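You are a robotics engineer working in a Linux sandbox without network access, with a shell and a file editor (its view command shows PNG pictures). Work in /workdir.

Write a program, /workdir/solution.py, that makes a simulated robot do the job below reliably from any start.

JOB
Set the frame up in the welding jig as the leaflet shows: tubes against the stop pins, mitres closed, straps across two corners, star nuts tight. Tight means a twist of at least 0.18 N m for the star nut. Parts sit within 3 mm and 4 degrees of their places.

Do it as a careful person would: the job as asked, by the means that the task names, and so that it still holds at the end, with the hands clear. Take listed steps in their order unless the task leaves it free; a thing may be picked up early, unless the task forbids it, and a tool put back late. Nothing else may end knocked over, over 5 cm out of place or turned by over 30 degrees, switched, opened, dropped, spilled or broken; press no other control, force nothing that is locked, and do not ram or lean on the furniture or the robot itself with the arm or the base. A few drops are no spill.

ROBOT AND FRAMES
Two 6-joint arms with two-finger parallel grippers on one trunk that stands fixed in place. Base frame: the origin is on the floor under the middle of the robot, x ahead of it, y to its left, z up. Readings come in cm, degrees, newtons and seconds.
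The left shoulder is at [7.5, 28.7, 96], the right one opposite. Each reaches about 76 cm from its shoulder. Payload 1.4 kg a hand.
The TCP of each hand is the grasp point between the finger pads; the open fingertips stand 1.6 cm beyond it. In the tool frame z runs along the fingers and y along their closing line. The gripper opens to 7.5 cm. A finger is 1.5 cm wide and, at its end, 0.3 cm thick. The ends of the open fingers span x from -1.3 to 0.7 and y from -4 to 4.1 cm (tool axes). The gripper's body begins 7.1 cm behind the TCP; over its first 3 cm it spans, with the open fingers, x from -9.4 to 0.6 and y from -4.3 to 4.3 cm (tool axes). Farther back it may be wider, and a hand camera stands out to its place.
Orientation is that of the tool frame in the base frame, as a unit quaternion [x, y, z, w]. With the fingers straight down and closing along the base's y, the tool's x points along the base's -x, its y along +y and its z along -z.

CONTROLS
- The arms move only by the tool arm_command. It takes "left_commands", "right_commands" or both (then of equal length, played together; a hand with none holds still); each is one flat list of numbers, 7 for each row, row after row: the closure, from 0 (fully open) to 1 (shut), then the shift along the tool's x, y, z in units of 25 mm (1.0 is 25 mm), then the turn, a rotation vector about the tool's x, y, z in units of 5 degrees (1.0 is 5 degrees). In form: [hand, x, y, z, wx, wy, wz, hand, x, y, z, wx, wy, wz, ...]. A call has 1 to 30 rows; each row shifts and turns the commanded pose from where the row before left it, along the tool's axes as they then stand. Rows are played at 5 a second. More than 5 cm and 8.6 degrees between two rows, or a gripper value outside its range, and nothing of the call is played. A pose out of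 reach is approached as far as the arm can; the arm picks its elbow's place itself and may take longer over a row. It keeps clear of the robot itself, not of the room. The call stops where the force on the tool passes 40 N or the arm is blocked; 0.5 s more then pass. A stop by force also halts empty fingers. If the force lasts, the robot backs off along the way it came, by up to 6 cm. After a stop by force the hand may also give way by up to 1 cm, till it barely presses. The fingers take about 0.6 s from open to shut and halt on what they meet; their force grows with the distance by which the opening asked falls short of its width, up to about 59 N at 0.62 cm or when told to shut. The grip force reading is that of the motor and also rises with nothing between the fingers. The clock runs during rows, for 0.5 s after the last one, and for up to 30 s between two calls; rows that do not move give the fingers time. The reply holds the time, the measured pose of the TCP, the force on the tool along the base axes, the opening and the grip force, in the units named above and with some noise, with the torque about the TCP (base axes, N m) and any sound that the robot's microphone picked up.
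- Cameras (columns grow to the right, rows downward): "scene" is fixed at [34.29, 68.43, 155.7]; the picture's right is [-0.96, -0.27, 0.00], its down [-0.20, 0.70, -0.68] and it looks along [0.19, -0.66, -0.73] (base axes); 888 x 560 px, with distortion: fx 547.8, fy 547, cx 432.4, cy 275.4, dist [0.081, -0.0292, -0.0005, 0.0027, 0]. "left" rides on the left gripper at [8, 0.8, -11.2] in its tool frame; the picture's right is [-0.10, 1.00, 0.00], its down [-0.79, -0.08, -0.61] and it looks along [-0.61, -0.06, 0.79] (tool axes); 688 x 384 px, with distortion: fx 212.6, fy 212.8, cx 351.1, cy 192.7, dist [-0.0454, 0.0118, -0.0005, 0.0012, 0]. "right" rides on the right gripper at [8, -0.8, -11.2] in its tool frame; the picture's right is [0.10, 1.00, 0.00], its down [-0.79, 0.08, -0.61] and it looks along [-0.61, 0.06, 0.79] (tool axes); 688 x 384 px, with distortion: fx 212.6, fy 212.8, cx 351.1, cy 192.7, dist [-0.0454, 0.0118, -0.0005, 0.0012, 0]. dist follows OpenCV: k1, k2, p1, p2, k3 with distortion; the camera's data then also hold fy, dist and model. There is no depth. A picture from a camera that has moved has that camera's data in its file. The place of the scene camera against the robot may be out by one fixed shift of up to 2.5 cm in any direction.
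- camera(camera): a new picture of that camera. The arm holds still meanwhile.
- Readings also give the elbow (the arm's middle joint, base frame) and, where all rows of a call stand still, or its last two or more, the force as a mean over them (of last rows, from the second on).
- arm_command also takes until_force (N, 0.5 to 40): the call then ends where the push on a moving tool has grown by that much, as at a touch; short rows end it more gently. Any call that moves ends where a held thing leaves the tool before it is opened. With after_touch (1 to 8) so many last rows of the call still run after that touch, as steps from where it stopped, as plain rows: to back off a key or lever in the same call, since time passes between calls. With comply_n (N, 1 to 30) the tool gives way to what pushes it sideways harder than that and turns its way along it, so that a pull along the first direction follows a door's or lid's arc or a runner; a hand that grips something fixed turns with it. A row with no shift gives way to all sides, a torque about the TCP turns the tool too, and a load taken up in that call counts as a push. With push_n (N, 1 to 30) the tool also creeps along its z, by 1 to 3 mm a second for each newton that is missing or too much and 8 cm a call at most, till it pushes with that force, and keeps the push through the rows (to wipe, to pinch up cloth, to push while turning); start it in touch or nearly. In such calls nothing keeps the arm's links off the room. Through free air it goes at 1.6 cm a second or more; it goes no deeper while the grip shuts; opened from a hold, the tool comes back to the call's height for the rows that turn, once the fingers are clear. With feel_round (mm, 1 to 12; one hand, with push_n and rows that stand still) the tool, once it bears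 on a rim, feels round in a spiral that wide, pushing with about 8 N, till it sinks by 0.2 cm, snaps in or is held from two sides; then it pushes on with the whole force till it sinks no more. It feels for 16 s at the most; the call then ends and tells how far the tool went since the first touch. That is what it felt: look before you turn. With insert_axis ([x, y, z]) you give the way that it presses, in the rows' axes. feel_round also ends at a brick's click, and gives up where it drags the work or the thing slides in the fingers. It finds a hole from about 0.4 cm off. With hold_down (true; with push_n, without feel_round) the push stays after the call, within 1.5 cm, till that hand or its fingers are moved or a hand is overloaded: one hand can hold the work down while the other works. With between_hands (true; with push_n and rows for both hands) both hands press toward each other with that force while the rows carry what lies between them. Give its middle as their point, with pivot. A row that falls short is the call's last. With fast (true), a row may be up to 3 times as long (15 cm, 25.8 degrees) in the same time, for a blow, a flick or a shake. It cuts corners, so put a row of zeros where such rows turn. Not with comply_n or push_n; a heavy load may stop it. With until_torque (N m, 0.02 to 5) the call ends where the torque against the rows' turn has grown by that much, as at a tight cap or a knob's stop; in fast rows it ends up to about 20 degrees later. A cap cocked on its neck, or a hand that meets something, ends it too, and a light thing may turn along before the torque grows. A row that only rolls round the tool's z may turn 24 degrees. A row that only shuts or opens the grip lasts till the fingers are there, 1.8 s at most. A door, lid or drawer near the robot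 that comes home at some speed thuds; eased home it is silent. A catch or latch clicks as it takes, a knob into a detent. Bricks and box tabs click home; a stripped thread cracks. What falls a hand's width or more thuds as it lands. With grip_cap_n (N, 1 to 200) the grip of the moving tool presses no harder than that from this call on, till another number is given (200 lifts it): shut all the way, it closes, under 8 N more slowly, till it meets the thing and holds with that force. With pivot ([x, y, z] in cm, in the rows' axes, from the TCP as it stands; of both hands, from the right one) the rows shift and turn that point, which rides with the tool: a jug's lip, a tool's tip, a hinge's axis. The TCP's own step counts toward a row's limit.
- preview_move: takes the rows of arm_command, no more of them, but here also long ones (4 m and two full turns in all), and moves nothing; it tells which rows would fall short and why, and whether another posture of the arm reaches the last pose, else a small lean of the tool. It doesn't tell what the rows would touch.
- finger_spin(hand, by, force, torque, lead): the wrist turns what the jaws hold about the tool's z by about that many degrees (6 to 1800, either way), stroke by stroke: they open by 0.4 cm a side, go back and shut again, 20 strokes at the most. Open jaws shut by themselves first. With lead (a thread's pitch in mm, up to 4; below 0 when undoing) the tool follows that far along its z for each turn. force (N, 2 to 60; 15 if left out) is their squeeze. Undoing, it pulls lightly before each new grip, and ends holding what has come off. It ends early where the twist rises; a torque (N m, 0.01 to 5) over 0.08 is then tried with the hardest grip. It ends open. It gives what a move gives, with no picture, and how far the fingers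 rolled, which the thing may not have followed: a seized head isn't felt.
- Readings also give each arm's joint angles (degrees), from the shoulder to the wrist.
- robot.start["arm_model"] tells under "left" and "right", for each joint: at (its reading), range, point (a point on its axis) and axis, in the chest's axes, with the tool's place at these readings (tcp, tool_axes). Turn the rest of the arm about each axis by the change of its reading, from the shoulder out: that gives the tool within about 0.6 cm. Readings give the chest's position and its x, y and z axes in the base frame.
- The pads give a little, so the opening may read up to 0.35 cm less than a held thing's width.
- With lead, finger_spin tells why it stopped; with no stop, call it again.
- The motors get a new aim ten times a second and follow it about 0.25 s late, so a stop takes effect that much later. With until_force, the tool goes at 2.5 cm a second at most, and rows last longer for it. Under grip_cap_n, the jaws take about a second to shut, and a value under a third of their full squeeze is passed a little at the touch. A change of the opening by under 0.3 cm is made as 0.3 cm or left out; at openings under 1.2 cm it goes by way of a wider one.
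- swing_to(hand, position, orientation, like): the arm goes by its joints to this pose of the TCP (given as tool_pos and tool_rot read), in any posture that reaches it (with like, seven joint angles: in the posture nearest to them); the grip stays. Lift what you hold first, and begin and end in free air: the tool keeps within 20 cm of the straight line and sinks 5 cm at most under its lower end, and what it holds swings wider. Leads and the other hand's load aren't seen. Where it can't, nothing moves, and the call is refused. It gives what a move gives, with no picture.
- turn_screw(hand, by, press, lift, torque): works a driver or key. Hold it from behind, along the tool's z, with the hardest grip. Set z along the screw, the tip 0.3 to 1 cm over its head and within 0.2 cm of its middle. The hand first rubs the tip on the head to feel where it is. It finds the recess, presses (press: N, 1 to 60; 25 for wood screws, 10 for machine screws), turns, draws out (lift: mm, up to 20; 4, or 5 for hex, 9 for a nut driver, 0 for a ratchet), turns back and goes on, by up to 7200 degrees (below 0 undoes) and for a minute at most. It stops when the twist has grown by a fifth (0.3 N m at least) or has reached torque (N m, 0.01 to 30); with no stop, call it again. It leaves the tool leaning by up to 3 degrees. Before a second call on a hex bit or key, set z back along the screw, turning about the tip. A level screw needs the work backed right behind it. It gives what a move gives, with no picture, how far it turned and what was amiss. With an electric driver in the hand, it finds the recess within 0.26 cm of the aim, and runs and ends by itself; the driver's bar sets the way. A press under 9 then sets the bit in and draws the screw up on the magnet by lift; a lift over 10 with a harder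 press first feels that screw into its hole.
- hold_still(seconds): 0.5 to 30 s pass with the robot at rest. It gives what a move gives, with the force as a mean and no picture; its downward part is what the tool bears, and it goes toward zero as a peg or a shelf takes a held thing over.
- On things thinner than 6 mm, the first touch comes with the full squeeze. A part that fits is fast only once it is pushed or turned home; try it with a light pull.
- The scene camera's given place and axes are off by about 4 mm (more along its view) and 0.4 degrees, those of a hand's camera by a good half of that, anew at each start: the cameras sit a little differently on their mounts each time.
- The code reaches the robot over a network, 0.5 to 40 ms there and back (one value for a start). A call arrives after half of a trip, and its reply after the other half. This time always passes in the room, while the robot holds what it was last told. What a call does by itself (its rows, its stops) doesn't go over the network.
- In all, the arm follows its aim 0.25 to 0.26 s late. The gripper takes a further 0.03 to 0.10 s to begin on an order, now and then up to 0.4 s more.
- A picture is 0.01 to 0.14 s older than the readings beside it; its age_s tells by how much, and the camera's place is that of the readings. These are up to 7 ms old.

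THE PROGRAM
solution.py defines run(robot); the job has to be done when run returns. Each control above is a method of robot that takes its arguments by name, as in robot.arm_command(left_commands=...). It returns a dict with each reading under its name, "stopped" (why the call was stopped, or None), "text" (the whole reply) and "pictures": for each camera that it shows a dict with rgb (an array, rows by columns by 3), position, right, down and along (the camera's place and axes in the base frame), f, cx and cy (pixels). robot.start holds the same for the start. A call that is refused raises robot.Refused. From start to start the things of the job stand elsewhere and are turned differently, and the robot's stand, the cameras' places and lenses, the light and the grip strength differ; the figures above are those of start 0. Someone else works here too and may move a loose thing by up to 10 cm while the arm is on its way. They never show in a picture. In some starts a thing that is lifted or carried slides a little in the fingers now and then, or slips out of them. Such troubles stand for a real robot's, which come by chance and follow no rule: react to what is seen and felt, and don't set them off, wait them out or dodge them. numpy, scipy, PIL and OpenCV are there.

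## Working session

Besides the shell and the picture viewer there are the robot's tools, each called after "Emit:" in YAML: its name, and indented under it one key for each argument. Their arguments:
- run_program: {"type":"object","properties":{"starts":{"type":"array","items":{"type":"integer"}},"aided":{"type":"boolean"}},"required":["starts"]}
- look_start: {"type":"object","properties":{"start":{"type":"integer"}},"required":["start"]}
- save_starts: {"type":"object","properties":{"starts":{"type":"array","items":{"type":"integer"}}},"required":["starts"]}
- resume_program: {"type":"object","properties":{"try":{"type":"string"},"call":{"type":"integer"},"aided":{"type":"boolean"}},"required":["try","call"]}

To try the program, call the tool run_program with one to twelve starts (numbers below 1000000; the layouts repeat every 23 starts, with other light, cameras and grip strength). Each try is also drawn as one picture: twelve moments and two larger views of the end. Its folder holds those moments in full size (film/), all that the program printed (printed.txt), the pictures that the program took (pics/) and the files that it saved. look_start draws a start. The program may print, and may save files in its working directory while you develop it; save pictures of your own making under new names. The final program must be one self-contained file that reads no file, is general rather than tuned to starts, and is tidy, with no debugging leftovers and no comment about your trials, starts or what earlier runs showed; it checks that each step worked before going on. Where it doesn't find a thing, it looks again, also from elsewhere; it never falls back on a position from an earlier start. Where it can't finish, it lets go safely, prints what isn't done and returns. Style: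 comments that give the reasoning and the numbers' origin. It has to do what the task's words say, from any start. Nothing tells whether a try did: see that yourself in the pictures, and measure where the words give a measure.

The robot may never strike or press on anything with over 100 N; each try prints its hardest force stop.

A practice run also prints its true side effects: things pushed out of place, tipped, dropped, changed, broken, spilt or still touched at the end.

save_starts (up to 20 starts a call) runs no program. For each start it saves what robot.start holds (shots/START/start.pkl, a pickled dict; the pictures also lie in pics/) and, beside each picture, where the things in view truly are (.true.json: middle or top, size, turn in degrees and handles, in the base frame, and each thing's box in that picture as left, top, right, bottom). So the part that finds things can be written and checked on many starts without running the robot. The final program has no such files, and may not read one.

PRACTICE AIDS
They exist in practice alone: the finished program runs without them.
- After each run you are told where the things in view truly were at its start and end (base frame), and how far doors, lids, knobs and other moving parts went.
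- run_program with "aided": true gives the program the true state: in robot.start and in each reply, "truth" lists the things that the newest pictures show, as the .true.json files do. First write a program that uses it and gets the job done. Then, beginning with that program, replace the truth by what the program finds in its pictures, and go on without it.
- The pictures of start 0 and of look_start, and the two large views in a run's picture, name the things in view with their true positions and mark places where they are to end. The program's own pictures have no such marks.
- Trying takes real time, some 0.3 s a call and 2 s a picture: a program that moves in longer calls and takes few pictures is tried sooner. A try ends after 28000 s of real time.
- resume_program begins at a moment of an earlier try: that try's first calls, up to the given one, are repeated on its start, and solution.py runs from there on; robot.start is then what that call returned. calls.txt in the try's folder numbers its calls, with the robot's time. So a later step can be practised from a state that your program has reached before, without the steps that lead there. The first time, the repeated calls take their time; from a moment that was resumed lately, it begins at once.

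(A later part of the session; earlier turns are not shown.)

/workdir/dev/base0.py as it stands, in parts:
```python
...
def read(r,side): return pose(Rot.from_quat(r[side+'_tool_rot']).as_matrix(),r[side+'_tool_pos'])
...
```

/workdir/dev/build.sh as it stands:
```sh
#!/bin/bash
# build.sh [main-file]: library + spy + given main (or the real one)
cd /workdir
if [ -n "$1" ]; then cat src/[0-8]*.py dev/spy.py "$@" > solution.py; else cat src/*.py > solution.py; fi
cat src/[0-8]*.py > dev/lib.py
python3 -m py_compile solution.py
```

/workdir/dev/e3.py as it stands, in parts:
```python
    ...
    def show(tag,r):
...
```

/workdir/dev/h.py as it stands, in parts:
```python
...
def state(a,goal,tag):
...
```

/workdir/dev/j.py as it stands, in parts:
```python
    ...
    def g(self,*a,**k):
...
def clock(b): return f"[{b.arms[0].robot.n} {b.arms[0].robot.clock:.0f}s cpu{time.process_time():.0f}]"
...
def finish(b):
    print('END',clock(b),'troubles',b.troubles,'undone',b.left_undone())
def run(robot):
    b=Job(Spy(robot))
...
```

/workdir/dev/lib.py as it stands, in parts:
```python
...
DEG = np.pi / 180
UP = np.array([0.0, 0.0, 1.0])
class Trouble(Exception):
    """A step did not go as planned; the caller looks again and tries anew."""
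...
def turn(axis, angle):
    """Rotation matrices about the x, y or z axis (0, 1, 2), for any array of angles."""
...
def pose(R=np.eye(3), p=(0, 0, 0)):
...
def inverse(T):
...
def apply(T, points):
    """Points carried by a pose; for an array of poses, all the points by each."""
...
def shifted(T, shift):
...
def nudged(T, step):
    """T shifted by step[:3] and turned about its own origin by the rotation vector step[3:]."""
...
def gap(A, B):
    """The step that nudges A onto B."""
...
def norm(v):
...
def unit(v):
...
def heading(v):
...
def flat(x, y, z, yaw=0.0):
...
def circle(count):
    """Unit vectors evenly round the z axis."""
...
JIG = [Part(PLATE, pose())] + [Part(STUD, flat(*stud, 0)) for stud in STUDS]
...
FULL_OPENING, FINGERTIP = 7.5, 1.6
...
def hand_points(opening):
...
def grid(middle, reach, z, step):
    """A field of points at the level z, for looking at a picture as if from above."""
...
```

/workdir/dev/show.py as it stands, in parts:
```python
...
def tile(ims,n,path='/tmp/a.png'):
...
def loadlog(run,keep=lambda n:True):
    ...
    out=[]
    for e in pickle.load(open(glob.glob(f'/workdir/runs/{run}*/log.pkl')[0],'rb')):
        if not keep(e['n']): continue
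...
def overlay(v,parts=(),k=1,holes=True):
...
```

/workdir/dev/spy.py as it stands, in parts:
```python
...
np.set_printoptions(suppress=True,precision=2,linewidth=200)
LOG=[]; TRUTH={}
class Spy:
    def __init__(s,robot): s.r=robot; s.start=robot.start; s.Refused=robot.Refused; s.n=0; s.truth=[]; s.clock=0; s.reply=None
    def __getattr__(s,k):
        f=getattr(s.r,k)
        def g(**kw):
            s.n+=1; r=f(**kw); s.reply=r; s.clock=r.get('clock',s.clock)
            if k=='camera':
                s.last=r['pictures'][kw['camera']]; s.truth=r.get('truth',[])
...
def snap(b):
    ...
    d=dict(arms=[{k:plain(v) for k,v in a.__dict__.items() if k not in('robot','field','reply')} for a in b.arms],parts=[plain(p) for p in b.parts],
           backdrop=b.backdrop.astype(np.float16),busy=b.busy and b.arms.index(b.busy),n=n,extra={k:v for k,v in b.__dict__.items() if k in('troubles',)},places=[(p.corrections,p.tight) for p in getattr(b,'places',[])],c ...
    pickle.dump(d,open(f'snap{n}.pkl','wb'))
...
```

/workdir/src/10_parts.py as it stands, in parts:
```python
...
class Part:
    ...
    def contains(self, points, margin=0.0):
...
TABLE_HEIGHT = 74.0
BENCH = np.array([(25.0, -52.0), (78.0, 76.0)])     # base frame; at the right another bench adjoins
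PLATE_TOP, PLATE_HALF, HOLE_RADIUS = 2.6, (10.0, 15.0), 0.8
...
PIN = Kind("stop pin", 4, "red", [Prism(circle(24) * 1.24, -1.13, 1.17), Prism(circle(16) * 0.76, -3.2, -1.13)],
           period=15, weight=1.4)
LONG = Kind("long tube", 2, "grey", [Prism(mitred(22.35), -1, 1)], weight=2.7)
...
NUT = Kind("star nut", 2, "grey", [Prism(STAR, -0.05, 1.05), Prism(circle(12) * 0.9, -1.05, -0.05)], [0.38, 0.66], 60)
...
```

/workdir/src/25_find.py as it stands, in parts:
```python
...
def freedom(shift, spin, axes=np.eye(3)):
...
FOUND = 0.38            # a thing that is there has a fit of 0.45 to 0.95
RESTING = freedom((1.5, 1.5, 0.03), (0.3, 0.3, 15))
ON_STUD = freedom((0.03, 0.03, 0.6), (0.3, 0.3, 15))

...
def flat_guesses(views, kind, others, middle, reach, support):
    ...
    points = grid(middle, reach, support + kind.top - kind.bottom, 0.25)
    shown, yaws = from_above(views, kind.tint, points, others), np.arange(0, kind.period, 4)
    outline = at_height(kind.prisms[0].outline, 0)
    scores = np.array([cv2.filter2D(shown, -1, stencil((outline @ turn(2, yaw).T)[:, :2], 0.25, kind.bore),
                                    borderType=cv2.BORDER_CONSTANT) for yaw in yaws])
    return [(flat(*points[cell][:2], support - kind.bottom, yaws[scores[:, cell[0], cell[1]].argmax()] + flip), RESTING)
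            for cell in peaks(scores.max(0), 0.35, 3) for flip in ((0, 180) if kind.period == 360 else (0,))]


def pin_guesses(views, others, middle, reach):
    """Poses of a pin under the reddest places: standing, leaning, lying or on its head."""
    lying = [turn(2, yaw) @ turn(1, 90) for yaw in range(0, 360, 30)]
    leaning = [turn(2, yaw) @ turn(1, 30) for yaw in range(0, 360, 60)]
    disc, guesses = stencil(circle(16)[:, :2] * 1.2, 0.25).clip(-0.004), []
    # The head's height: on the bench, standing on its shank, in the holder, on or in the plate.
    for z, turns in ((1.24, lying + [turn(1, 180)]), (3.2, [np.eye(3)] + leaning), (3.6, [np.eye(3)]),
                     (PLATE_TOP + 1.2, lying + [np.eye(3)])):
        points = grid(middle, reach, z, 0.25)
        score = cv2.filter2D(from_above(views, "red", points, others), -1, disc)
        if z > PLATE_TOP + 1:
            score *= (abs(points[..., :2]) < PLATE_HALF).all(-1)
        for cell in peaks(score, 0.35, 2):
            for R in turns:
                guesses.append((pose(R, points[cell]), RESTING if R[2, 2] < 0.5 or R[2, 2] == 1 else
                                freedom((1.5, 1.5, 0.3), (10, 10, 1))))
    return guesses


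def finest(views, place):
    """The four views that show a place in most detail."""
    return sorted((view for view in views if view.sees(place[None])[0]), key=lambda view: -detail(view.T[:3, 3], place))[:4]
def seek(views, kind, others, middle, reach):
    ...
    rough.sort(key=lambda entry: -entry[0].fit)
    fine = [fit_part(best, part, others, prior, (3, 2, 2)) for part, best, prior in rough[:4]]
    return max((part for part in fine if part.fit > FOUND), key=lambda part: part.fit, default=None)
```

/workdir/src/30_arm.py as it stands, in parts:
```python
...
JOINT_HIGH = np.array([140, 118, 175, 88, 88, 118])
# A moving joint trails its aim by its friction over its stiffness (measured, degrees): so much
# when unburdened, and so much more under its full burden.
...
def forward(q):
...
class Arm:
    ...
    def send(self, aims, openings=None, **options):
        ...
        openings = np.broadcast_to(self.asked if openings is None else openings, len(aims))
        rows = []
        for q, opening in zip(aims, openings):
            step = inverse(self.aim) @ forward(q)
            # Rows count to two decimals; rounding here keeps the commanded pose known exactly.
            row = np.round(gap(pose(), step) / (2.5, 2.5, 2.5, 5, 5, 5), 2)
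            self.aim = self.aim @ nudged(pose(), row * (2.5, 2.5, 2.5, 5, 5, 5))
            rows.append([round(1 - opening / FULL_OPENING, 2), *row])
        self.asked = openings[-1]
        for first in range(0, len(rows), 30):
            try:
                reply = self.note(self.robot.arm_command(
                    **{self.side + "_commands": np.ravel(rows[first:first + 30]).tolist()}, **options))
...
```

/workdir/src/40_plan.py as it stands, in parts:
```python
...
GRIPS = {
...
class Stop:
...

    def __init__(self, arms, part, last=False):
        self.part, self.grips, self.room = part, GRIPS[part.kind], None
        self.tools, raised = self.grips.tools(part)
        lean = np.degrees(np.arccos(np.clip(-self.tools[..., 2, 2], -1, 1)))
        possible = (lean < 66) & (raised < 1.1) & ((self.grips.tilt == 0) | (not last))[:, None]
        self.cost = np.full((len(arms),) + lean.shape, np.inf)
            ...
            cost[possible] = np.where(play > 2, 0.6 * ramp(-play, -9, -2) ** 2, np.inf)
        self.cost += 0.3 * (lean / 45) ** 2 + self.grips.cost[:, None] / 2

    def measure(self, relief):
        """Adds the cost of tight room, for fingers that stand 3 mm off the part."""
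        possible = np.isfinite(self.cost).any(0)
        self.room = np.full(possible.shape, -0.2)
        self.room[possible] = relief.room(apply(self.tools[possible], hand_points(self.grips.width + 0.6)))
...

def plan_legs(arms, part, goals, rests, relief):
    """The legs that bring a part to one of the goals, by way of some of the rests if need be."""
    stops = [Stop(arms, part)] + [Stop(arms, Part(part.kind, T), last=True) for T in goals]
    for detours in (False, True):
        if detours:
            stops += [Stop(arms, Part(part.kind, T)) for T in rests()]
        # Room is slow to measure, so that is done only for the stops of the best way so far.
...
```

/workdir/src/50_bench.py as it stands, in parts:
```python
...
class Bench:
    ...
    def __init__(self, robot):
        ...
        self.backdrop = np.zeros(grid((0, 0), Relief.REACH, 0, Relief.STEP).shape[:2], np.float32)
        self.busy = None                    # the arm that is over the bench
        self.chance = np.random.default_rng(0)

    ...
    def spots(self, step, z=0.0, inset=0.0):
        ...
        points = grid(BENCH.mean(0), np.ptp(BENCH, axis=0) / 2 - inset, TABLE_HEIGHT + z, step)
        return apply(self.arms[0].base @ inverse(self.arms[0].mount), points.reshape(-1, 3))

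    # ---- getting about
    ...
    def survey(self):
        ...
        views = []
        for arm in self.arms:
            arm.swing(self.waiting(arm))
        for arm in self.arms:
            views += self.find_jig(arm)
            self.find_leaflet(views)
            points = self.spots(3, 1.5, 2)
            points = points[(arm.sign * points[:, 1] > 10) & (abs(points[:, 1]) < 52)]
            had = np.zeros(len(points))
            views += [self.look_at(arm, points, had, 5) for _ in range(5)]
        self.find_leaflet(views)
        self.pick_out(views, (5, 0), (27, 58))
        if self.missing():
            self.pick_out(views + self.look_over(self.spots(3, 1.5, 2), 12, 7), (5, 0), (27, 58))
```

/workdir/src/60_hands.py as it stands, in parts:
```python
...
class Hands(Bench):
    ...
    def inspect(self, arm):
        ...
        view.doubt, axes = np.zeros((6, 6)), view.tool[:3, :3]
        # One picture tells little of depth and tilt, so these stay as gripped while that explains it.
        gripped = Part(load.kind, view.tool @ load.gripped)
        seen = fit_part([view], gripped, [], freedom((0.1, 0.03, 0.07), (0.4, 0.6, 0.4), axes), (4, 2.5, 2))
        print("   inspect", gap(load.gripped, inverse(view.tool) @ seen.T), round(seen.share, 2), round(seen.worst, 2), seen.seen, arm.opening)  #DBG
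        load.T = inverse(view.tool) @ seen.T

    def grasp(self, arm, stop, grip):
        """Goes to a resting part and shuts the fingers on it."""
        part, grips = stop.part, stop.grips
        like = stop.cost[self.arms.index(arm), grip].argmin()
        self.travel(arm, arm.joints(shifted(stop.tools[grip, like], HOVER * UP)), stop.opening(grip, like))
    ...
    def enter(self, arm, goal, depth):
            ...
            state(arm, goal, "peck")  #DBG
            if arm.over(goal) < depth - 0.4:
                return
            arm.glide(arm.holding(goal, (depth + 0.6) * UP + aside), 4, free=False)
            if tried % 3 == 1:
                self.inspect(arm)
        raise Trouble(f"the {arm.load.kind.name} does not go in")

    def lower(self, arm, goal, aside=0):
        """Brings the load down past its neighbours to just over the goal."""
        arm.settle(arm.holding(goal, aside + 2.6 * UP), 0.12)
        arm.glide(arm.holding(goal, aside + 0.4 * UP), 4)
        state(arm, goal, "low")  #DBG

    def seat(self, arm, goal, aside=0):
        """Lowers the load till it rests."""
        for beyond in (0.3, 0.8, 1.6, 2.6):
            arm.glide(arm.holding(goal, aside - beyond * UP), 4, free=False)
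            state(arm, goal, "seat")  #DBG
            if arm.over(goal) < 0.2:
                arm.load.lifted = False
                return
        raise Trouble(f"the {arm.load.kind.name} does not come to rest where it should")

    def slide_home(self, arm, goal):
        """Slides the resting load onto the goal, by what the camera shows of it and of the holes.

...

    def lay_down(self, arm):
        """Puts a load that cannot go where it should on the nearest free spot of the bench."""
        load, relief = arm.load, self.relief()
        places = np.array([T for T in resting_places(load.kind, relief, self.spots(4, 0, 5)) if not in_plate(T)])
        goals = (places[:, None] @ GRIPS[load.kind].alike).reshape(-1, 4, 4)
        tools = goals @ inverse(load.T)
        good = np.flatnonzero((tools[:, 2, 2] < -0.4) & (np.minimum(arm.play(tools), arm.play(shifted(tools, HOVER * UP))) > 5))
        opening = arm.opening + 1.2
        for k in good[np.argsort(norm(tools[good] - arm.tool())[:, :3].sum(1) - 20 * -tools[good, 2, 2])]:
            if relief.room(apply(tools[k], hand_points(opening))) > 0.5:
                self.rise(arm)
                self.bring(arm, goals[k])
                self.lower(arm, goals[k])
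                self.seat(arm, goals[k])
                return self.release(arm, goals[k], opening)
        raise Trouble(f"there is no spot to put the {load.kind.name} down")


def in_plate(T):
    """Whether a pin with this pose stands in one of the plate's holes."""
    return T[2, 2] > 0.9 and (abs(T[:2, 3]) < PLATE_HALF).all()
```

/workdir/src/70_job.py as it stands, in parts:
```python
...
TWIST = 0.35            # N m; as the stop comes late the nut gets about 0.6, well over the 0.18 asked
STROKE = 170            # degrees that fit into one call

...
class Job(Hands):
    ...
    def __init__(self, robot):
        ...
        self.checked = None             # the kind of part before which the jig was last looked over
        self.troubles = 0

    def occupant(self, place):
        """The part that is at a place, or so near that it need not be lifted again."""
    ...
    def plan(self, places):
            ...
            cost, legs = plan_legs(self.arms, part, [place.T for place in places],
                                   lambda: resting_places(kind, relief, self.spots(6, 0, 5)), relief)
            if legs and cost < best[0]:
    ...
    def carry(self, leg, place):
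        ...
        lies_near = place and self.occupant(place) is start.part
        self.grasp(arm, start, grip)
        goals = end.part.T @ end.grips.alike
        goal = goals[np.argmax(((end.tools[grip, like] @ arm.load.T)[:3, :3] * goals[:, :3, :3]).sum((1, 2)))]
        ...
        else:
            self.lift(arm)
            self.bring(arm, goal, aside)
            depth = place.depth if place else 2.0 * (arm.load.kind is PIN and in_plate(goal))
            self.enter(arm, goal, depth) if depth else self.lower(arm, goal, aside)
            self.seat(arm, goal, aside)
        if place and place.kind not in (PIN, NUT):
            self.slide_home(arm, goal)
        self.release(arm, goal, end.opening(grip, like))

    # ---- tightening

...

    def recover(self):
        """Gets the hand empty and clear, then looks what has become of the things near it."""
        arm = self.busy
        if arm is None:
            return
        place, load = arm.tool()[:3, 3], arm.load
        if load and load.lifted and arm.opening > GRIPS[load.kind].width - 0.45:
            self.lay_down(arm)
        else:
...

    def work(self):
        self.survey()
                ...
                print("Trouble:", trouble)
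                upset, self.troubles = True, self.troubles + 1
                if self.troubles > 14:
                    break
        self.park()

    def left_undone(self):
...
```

```bash
cd /workdir; cat > dev/ed.py <<'E'
def sub(path,*pairs):
    path='/workdir/src/'+path if not path.startswith('/') else path
    s=open(path).read()
    for a,b in zip(pairs[::2],pairs[1::2]):
        assert s.count(a)==1,(path,s.count(a),a)
        s=s.replace(a,b)
    open(path,'w').write(s)
def between(path,first,last,new):
    """replace from the start of text first up to (not including) text last"""
    path='/workdir/src/'+path
    s=open(path).read(); assert s.count(first)==1,(s.count(first),first); i=s.index(first); j=s.index(last,i+1) if last else len(s)
    open(path,'w').write(s[:i]+new+s[j:])
E
cd dev; python3 - <<'E'
from ed import *
sub('10_parts.py','BENCH = np.array([(25.0, -52.0), (78.0, 76.0)])','BENCH = np.array([(26.5, -52.0), (78.0, 76.0)])')
between('30_arm.py','        rows = []\n        for q, opening in zip(aims','        self.asked = openings[-1]','''        rows = []
        for q, opening in zip(aims, openings):
            pieces = 2
            while pieces > 1:       # a row may shift by 5 cm and turn by 8.6 degrees at most
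                step = gap(pose(), inverse(self.aim) @ forward(q))
                pieces = int(max(norm(step[:3]) / 4.9, norm(step[3:]) / 8.5)) + 1
                # Rows count to two decimals; rounding here keeps the commanded pose known exactly.
                row = np.round(step / pieces / ROW_UNITS, 2)
                self.aim = self.aim @ nudged(pose(), row * ROW_UNITS)
                rows.append([round(1 - opening / FULL_OPENING, 2), *row])
''')
sub('30_arm.py','# A moving joint trails','ROW_UNITS = np.array([2.5, 2.5, 2.5, 5, 5, 5])\n# A moving joint trails')
sub('25_find.py','''    shown, yaws = from_above(views, kind.tint, points, others), np.arange(0, kind.period, 4)
''','''    shown, yaws = from_above(views, kind.tint, points, others), np.arange(0, kind.period, 3)
    shown -= cv2.morphologyEx(shown, cv2.MORPH_OPEN, np.ones((23, 23)))     # floor and leaflet are broader than 5 cm
''','''                                    borderType=cv2.BORDER_CONSTANT) for yaw in yaws])''','''                                    borderType=cv2.BORDER_REPLICATE) for yaw in yaws])''',
'for cell in peaks(scores.max(0), 0.35, 3)','for cell in peaks(scores.max(0), 0.35, 4)')
between('25_find.py','def pin_guesses','def finest','''def pin_guesses(views, others, middle, reach):
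    """Poses of a pin under the reddest places: standing, leaning, lying or on its head."""
    upright = [np.eye(3)]
    lying = [turn(2, yaw) @ turn(1, 90) for yaw in range(0, 360, 30)]
    leaning = [turn(2, yaw) @ turn(1, 30) for yaw in range(0, 360, 60)]
    disc, guesses = stencil(circle(16)[:, :2] * 1.2, 0.25).clip(-0.004), []
    # What the pin rests on, and its head's height there.
    for ground, z, turns in ((None, 1.24, lying + [turn(1, 180)]), (None, 3.2, upright + leaning),
                             (HOLDER, 3.7, upright), (PLATE, PLATE_TOP + 1.2, upright + lying + [turn(1, 180)])):
        points = grid(middle, reach, z, 0.25)
        score = cv2.filter2D(from_above(views, "red", points, others), -1, disc)
        for other in others:
            if other.kind in (HOLDER, PLATE):
                score *= other.contains(points * (1, 1, 0) + UP, -0.5) == (other.kind is ground)
        if ground in (None, *(other.kind for other in others)):
            guesses += [(pose(R, points[cell]), LEANING if 0.5 < R[2, 2] < 1 else RESTING)
                        for cell in peaks(score, 0.35, 2) for R in turns]
    return guesses


''')
sub('25_find.py','ON_STUD = freedom','LEANING = freedom((1.5, 1.5, 0.3), (10, 10, 10))\nON_STUD = freedom',
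'''    fine = [fit_part(best, part, others, prior, (3, 2, 2)) for part, best, prior in rough[:4]]
    return max((part for part in fine if part.fit > FOUND), key=lambda part: part.fit, default=None)''',
'''    # A pin stands upright or has clearly fallen against something.
    rough = [entry for entry in rough if entry[2] is not LEANING or entry[0].T[2, 2] < np.cos(10 * DEG)]
    fine = [fit_part(best, part, others, prior, (3, 2, 2)) for part, best, prior in rough[:4]]
    least = FOUND if kind in (PIN, NUT) else 0.5         # long straight edges are everywhere, but easy to see
    return max((part for part in fine if part.fit > least), key=lambda part: part.fit, default=None)''')
sub('25_find.py','''                score *= other.contains(points * (1, 1, 0) + UP, -0.5) == (other.kind is ground)
''','''                inside = other.contains(points * (1, 1, 0) + UP, -0.5)
                score *= inside if other.kind is ground else ~inside
''')
sub('50_bench.py','''        return apply(self.arms[0].base @ inverse(self.arms[0].mount), points.reshape(-1, 3))
''','''        return apply(self.base, points.reshape(-1, 3))
''','''        self.busy = None                    # the arm that is over the bench
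''','''        self.base = pose()                  # the robot's base frame in the jig's
        self.busy = None                    # the arm that is over the bench
''')
between('50_bench.py','        for arm in self.arms:\n            views += self.find_jig(arm)','        self.find_leaflet(views)\n        self.pick_out','''        for arm in self.arms:
            views += self.find_jig(arm)
            self.find_leaflet(views)
            self.base = arm.base @ inverse(arm.mount)
            points = self.spots(3, 1.5, 2)
            points = points[(arm.sign * points[:, 1] > 10) & (abs(points[:, 1]) < 52)]
            had = np.zeros(len(points))
            views += [self.look_at(arm, points, had, 5) for _ in range(5)]
        # One arm's readings give the base's heading to 4 degrees; the line between both mounts is better.
        seen = np.array([arm.base[:3, 3] + arm.errors[MOUNT][:3] for arm in self.arms])
        given = np.array([arm.mount[:3, 3] for arm in self.arms])
        R = turn(2, heading(seen[0] - seen[1]) - heading(given[0] - given[1]))
        self.base = pose(R, (*(seen.mean(0) - R @ given.mean(0))[:2], -TABLE_HEIGHT))
''')
# planning
sub('40_plan.py','''    def __init__(self, arms, part, last=False):
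''','''    def __init__(self, arms, part, mishaps, last=False):
''','''possible = (lean < 66) & (raised < 1.1) &''','''possible = (lean < 66) & (raised < (0.45 if part.kind is PIN else 1.1)) &''',
'''        self.cost += 0.3 * (lean / 45) ** 2 + self.grips.cost[:, None] / 2
''','''        self.cost += 0.3 * (lean / 45) ** 2 + self.grips.cost[:, None] / 2
        for arm, T in mishaps:          # what has failed here is shunned, and so is all within 25 degrees of it
            if norm(T[:3, 3] - part.place) < 8:
                alike = (self.tools[..., :3, :3] * T[:3, :3]).sum((-1, -2)) > 1 + 2 * np.cos(25 * DEG)
                self.cost[arms.index(arm)] += 0.7 * alike
''','def plan_legs(arms, part, goals, rests, relief):','def plan_legs(arms, part, goals, rests, relief, mishaps):',
'''    stops = [Stop(arms, part)] + [Stop(arms, Part(part.kind, T), last=True) for T in goals]''',
'''    stops = [Stop(arms, part, mishaps)] + [Stop(arms, Part(part.kind, T), mishaps, last=True) for T in goals]''',
'stops += [Stop(arms, Part(part.kind, T)) for T in rests()]','stops += [Stop(arms, Part(part.kind, T), mishaps) for T in rests()]')
sub('70_job.py','lambda: resting_places(kind, relief, self.spots(6, 0, 5)), relief)','lambda: resting_places(kind, relief, self.spots(6, 0, 7)), relief, self.mishaps)',
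'''        self.troubles = 0
''','''        self.troubles = 0
        self.attempt, self.mishaps = None, []       # the arm and the tool's pose being gone for, and those that failed
''','''        self.grasp(arm, start, grip)
''','''        self.attempt = arm, start.tools[grip, start.cost[which, grip].argmin()]
        self.grasp(arm, start, grip)
''','''            self.lift(arm)
''','''            self.lift(arm)
            self.attempt = arm, end.tools[grip, like]
''','''            self.enter(arm, goal, depth) if depth else self.lower(arm, goal, aside)
            self.seat(arm, goal, aside)
''','''            self.enter(arm, goal, depth) if depth else self.lower(arm, goal, aside)
''','''        self.release(arm, goal, end.opening(grip, like))
''','''        self.release(arm, goal, end.opening(grip, like))
        self.attempt = None
''','''                upset, self.troubles = True, self.troubles + 1
''','''                upset, self.troubles = True, self.troubles + 1
                self.mishaps, self.attempt = self.mishaps + [self.attempt] * bool(self.attempt), None
''','''                if self.troubles > 14:
                    break
        self.park()
''','''                if self.troubles > PATIENCE:
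                    break
        self.withdraw()

    def withdraw(self):
        """Leaves the bench with empty hands."""
        for step in (self.empty_hand, self.park):
            try:
                step()
            except Trouble as trouble:
                print("Trouble:", trouble)
''','STROKE = 170 ','PATIENCE = 14           # troubles after which the job is given up\nSTROKE = 170 ')
between('70_job.py','    def recover(self):','    def work','''    def recover(self):
        """Gets the hand empty and clear, then looks what has become of the things near it."""
        if self.busy:
            place = self.busy.tool()[:3, 3]
            self.empty_hand()
            self.search(place)

''')
between('60_hands.py','            if arm.over(goal) < depth - 0.4:','    def slide_home','''            if arm.over(goal) < depth - 0.4:
                # Should it stick on the way down, it drops the rest by itself when it is let go.
                arm.glide(arm.holding(goal, -0.3 * UP), 4, free=False)
                state(arm, goal, "seat")  #DBG
                arm.load.lifted = False
                return
            arm.glide(arm.holding(goal, (depth + 0.6) * UP + aside), 4, free=False)
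            if tried % 3 == 1:
                self.inspect(arm)
        raise Trouble(f"the {arm.load.kind.name} does not go in")

    def lower(self, arm, goal, aside=0):
        """Brings the load down past its neighbours till it rests."""
        arm.settle(arm.holding(goal, aside + 2.6 * UP), 0.12)
        arm.glide(arm.holding(goal, aside + 0.4 * UP), 4)
        state(arm, goal, "low")  #DBG
        for beyond in (0.3, 0.8, 1.6):
            arm.glide(arm.holding(goal, aside - beyond * UP), 4, free=False)
            state(arm, goal, "seat")  #DBG
            if arm.over(goal) < 0.2:
                arm.load.lifted = False
                return
        raise Trouble(f"the {arm.load.kind.name} does not come to rest where it should")

''')
between('60_hands.py','    def lay_down(self, arm):','def in_plate','''    def lay_down(self, arm):
        """Puts a load that cannot go where it should on the nearest free spot of the bench."""
        load, relief = arm.load, self.relief()
        self.rise(arm)
        R = (arm.tool() @ load.T)[:3, :3]
        # It keeps the side down that is nearest to being so; a pin stands on its shank or lies.
        down = unit(R[2] * (1, 1, 0)) if load.kind is PIN and R[2, 2] < 0.7 else UP
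        R = Rotation.align_vectors([UP], [R @ down])[0].as_matrix() @ R
        turns = pose(turn(2, np.arange(0, 360, 20)) @ R, -(load.kind.points @ R.T)[:, 2].min() * UP)
        goals = (pose(p=self.spots(3, 0, 7))[:, None] @ turns).reshape(-1, 4, 4)
        tools, opening = goals @ inverse(load.T), arm.opening + 1.2
        good = np.flatnonzero(np.minimum(arm.play(tools), arm.play(shifted(tools, HOVER * UP))) > 5)
        for k in good[np.argsort(norm(tools[good] - arm.tool())[:, :3].sum(1))]:
            points = np.vstack([apply(tools[k], hand_points(opening)), apply(goals[k], load.kind.points) + 0.01 * UP])
            if relief.room(points) > 1:
                self.bring(arm, goals[k])
                self.lower(arm, goals[k])
                return self.release(arm, goals[k], opening)
        raise Trouble(f"there is no spot to put the {load.kind.name} down")

    def empty_hand(self):
        """Puts down what the working hand holds, and takes the hand out of what it was doing."""
        arm = self.busy
        if arm:
            width = GRIPS[arm.load.kind].width if arm.load else 0
            if arm.load and arm.load.lifted and arm.opening > 0.5:
                self.lay_down(arm)
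            else:
                self.let_go(arm, min(max(arm.opening, arm.asked, width) + 0.8, FULL_OPENING))


''')
between('60_hands.py','        # One picture tells little of depth','        load.T = inverse(view.tool) @ seen.T','''        # One picture tells little of depth and tilt, so these stay as gripped while that explains it.
        gripped = Part(load.kind, view.tool @ load.gripped)
        seen = fit_part([view], gripped, [], freedom((0.1, 0.03, 0.07), (0.4, 0.6, 0.4), axes), (4, 2.5, 2))
        # Between flat pads a thing can slide along them and turn about the closing line.
        slid = fit_part([view], gripped, [], freedom((0.6, 0.03, 0.6), (0.4, 10, 0.4), axes), (12, 8, 5, 3, 2))
        print("   inspect", gap(load.gripped, inverse(view.tool) @ seen.T), round(seen.share, 2), round(seen.worst, 2), seen.seen, arm.opening, "loose", gap(load.gripped, inverse(view.tool) @ slid.T), round(slid.share, 2), round(slid.worst, 2))  #DBG
        if slid.fit > seen.fit + 0.15:
            print("SLID")  #DBG
            seen, load.gripped = slid, inverse(view.tool) @ slid.T
''')
sub('/workdir/dev/j.py',"def run(robot):","PATIENCE=7\ndef run(robot):",
"print('END',clock(b),'troubles',b.troubles,'undone',b.left_undone())","say('END',clock(b),'troubles',b.troubles,'undone',len(b.left_undone()),b.left_undone()[:2])")
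sub('/workdir/dev/spy.py',"LOG=[]; TRUTH={}\n","""LOG=[]; TRUTH={}
import builtins
_dbg=open('dbg.txt','w',buffering=1)
def say(*a): builtins.print(*a); builtins.print(*a,file=_dbg)
def print(*a):
    builtins.print(*a,file=_dbg)
    if a and str(a[0]).startswith(('Trouble','SLID')): builtins.print(' '.join(map(str,a)).replace('Trouble: ','! ')[:110])
""","if k in('troubles',)}","if k in('troubles','base')}")
E
cd ..; dev/build.sh dev/h.py dev/j.py; cd dev; cat > k4.py <<'E'
from show import *
import sys,time
for run,last in (('035_start2',39),('035_start17',38),('035_start0',38),('035_start1',38),('035_start6',41),('035_start8',38)):
    V=loadlog(run,lambda n:n<=last); b=Bench.__new__(Bench); b.parts=[]; t=time.time()
    b.pick_out(V,(5,0),(27,58)); print(run,round(time.time()-t),[k.name for k in b.missing()],[(p.kind.name[:2],round(p.place[2],1),round(p.fit,2),round(np.degrees(np.arccos(min(p.T[2,2],1))))) for p in b.parts if p.kind in (PIN,LONG)])
E
python3 k4.py | sed 's/np.float64//g'
```

```text
035_start2 14 [] [('lo', (1.0), (0.95), 0), ('lo', (1.0), (0.93), 0), ('st', (3.2), (0.75), 0), ('st', (3.2), (0.81), 1), ('st', (3.2), (0.7), 0), ('st', (1.2), (0.62), 90)]
035_start17 14 [] [('lo', (1.0), (0.94), 0), ('lo', (1.0), (0.92), 0), ('st', (3.2), (0.7), 2), ('st', (3.2), (0.71), 0), ('st', (3.2), (0.78), 0), ('st', (3.3), (0.65), 2)]
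035_start0 13 [] [('lo', (1.0), (0.88), 1), ('lo', (1.0), (0.85), 0), ('st', (3.7), (0.8), 0), ('st', (3.7), (0.83), 0), ('st', (3.7), (0.75), 0), ('st', (3.2), (0.73), 1)]
035_start1 14 [] [('lo', (1.0), (0.94), 0), ('lo', (1.0), (0.92), 0), ('st', (3.2), (0.7), 2), ('st', (3.2), (0.71), 0), ('st', (3.2), (0.78), 0), ('st', (3.3), (0.65), 2)]
035_start6 14 ['pin holder'] [('lo', (1.0), (0.93), 0), ('lo', (1.0), (0.89), 0), ('st', (3.2), (0.78), 0), ('st', (3.2), (0.66), 0), ('st', (1.2), (0.59), 90), ('st', (1.2), (0.52), 90)]
035_start8 14 [] [('lo', (1.0), (0.95), 0), ('lo', (1.0), (0.92), 0), ('st', (3.3), (0.79), 0), ('st', (3.2), (0.78), 0), ('st', (1.2), (0.71), 90), ('st', (1.3), (0.58), 90)]
```

```bash
cd /workdir/dev; python3 - <<'E'
from ed import *
sub('/workdir/dev/show.py',"glob.glob(f'/workdir/runs/{run}*/log.pkl')[0]","sorted(glob.glob(f'/workdir/runs/{run}*/log.pkl'),key=len)[0]")
sub('25_find.py','RESTING = freedom((1.5, 1.5, 0.03), (0.3, 0.3, 15))','RESTING = freedom((1.5, 1.5, 0.01), (0.05, 0.05, 15))')
E
./build.sh dev/h.py dev/j.py; cat > k5.py <<'E'
from show import *
V=loadlog('035_start6',lambda n:n<=41); o=np.array([46,20.5,74])
T={tuple(t['centre']):t for v in V for t in v.e['truth'] if 'holder' in t['name']}; print(T)
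c=list(T)[0]; p=np.array(c)-o; best=finest(V,p); g=fit_part(best,Part(HOLDER,flat(*p,T[c]['yaw'])),JIG); print(g.place-p,g.share,g.worst)
print([(T[:3,3],heading(T[:3,0]).round()) for T,_ in flat_guesses(V,HOLDER,JIG,(5,0),(27,58),0)])
tile([overlay(v,[g],1,False) for v in best[:2]],2)
E
python3 k5.py
```

```text
{(53.5, -8.1, 75.2): {'name': 'stop pin holder', 'centre': [53.5, -8.1, 75.2], 'size': [20.8, 5.6, 2.4], 'yaw': -90.0, 'tilt': 0, 'foot_top_z': [74.0, 76.4]}}
[-0.02  0.   -0.  ] 0.8614589726812348 0.8160065272344176
[]
```

```bash
cd /workdir/dev; python3 - <<'E'
from ed import *
sub('25_find.py','''    shown -= cv2.morphologyEx(shown, cv2.MORPH_OPEN, np.ones((23, 23)))     # floor and leaflet are broader than 5 cm
''','''    if kind.tint == "grey":         # so are the floor and the leaflet, but they are broader than 6 cm
        shown -= cv2.morphologyEx(shown, cv2.MORPH_OPEN, np.ones((25, 25)))
''')
E
./build.sh dev/h.py dev/j.py; python3 k4.py | sed 's/np.float64//g' | cut -c1-60
```

```text
035_start2 14 [] [('lo', (1.0), (0.95), 0), ('lo', (1.0), (0
035_start17 13 [] [('lo', (1.0), (0.94), 0), ('lo', (1.0), (
035_start0 13 [] [('lo', (1.0), (0.88), 0), ('lo', (1.0), (0
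035_start1 15 [] [('lo', (1.0), (0.9), 0), ('lo', (1.0), (0.
035_start6 14 [] [('lo', (1.0), (0.92), 0), ('lo', (1.0), (0
035_start8 15 [] [('lo', (1.0), (0.94), 0), ('lo', (1.0), (0
```

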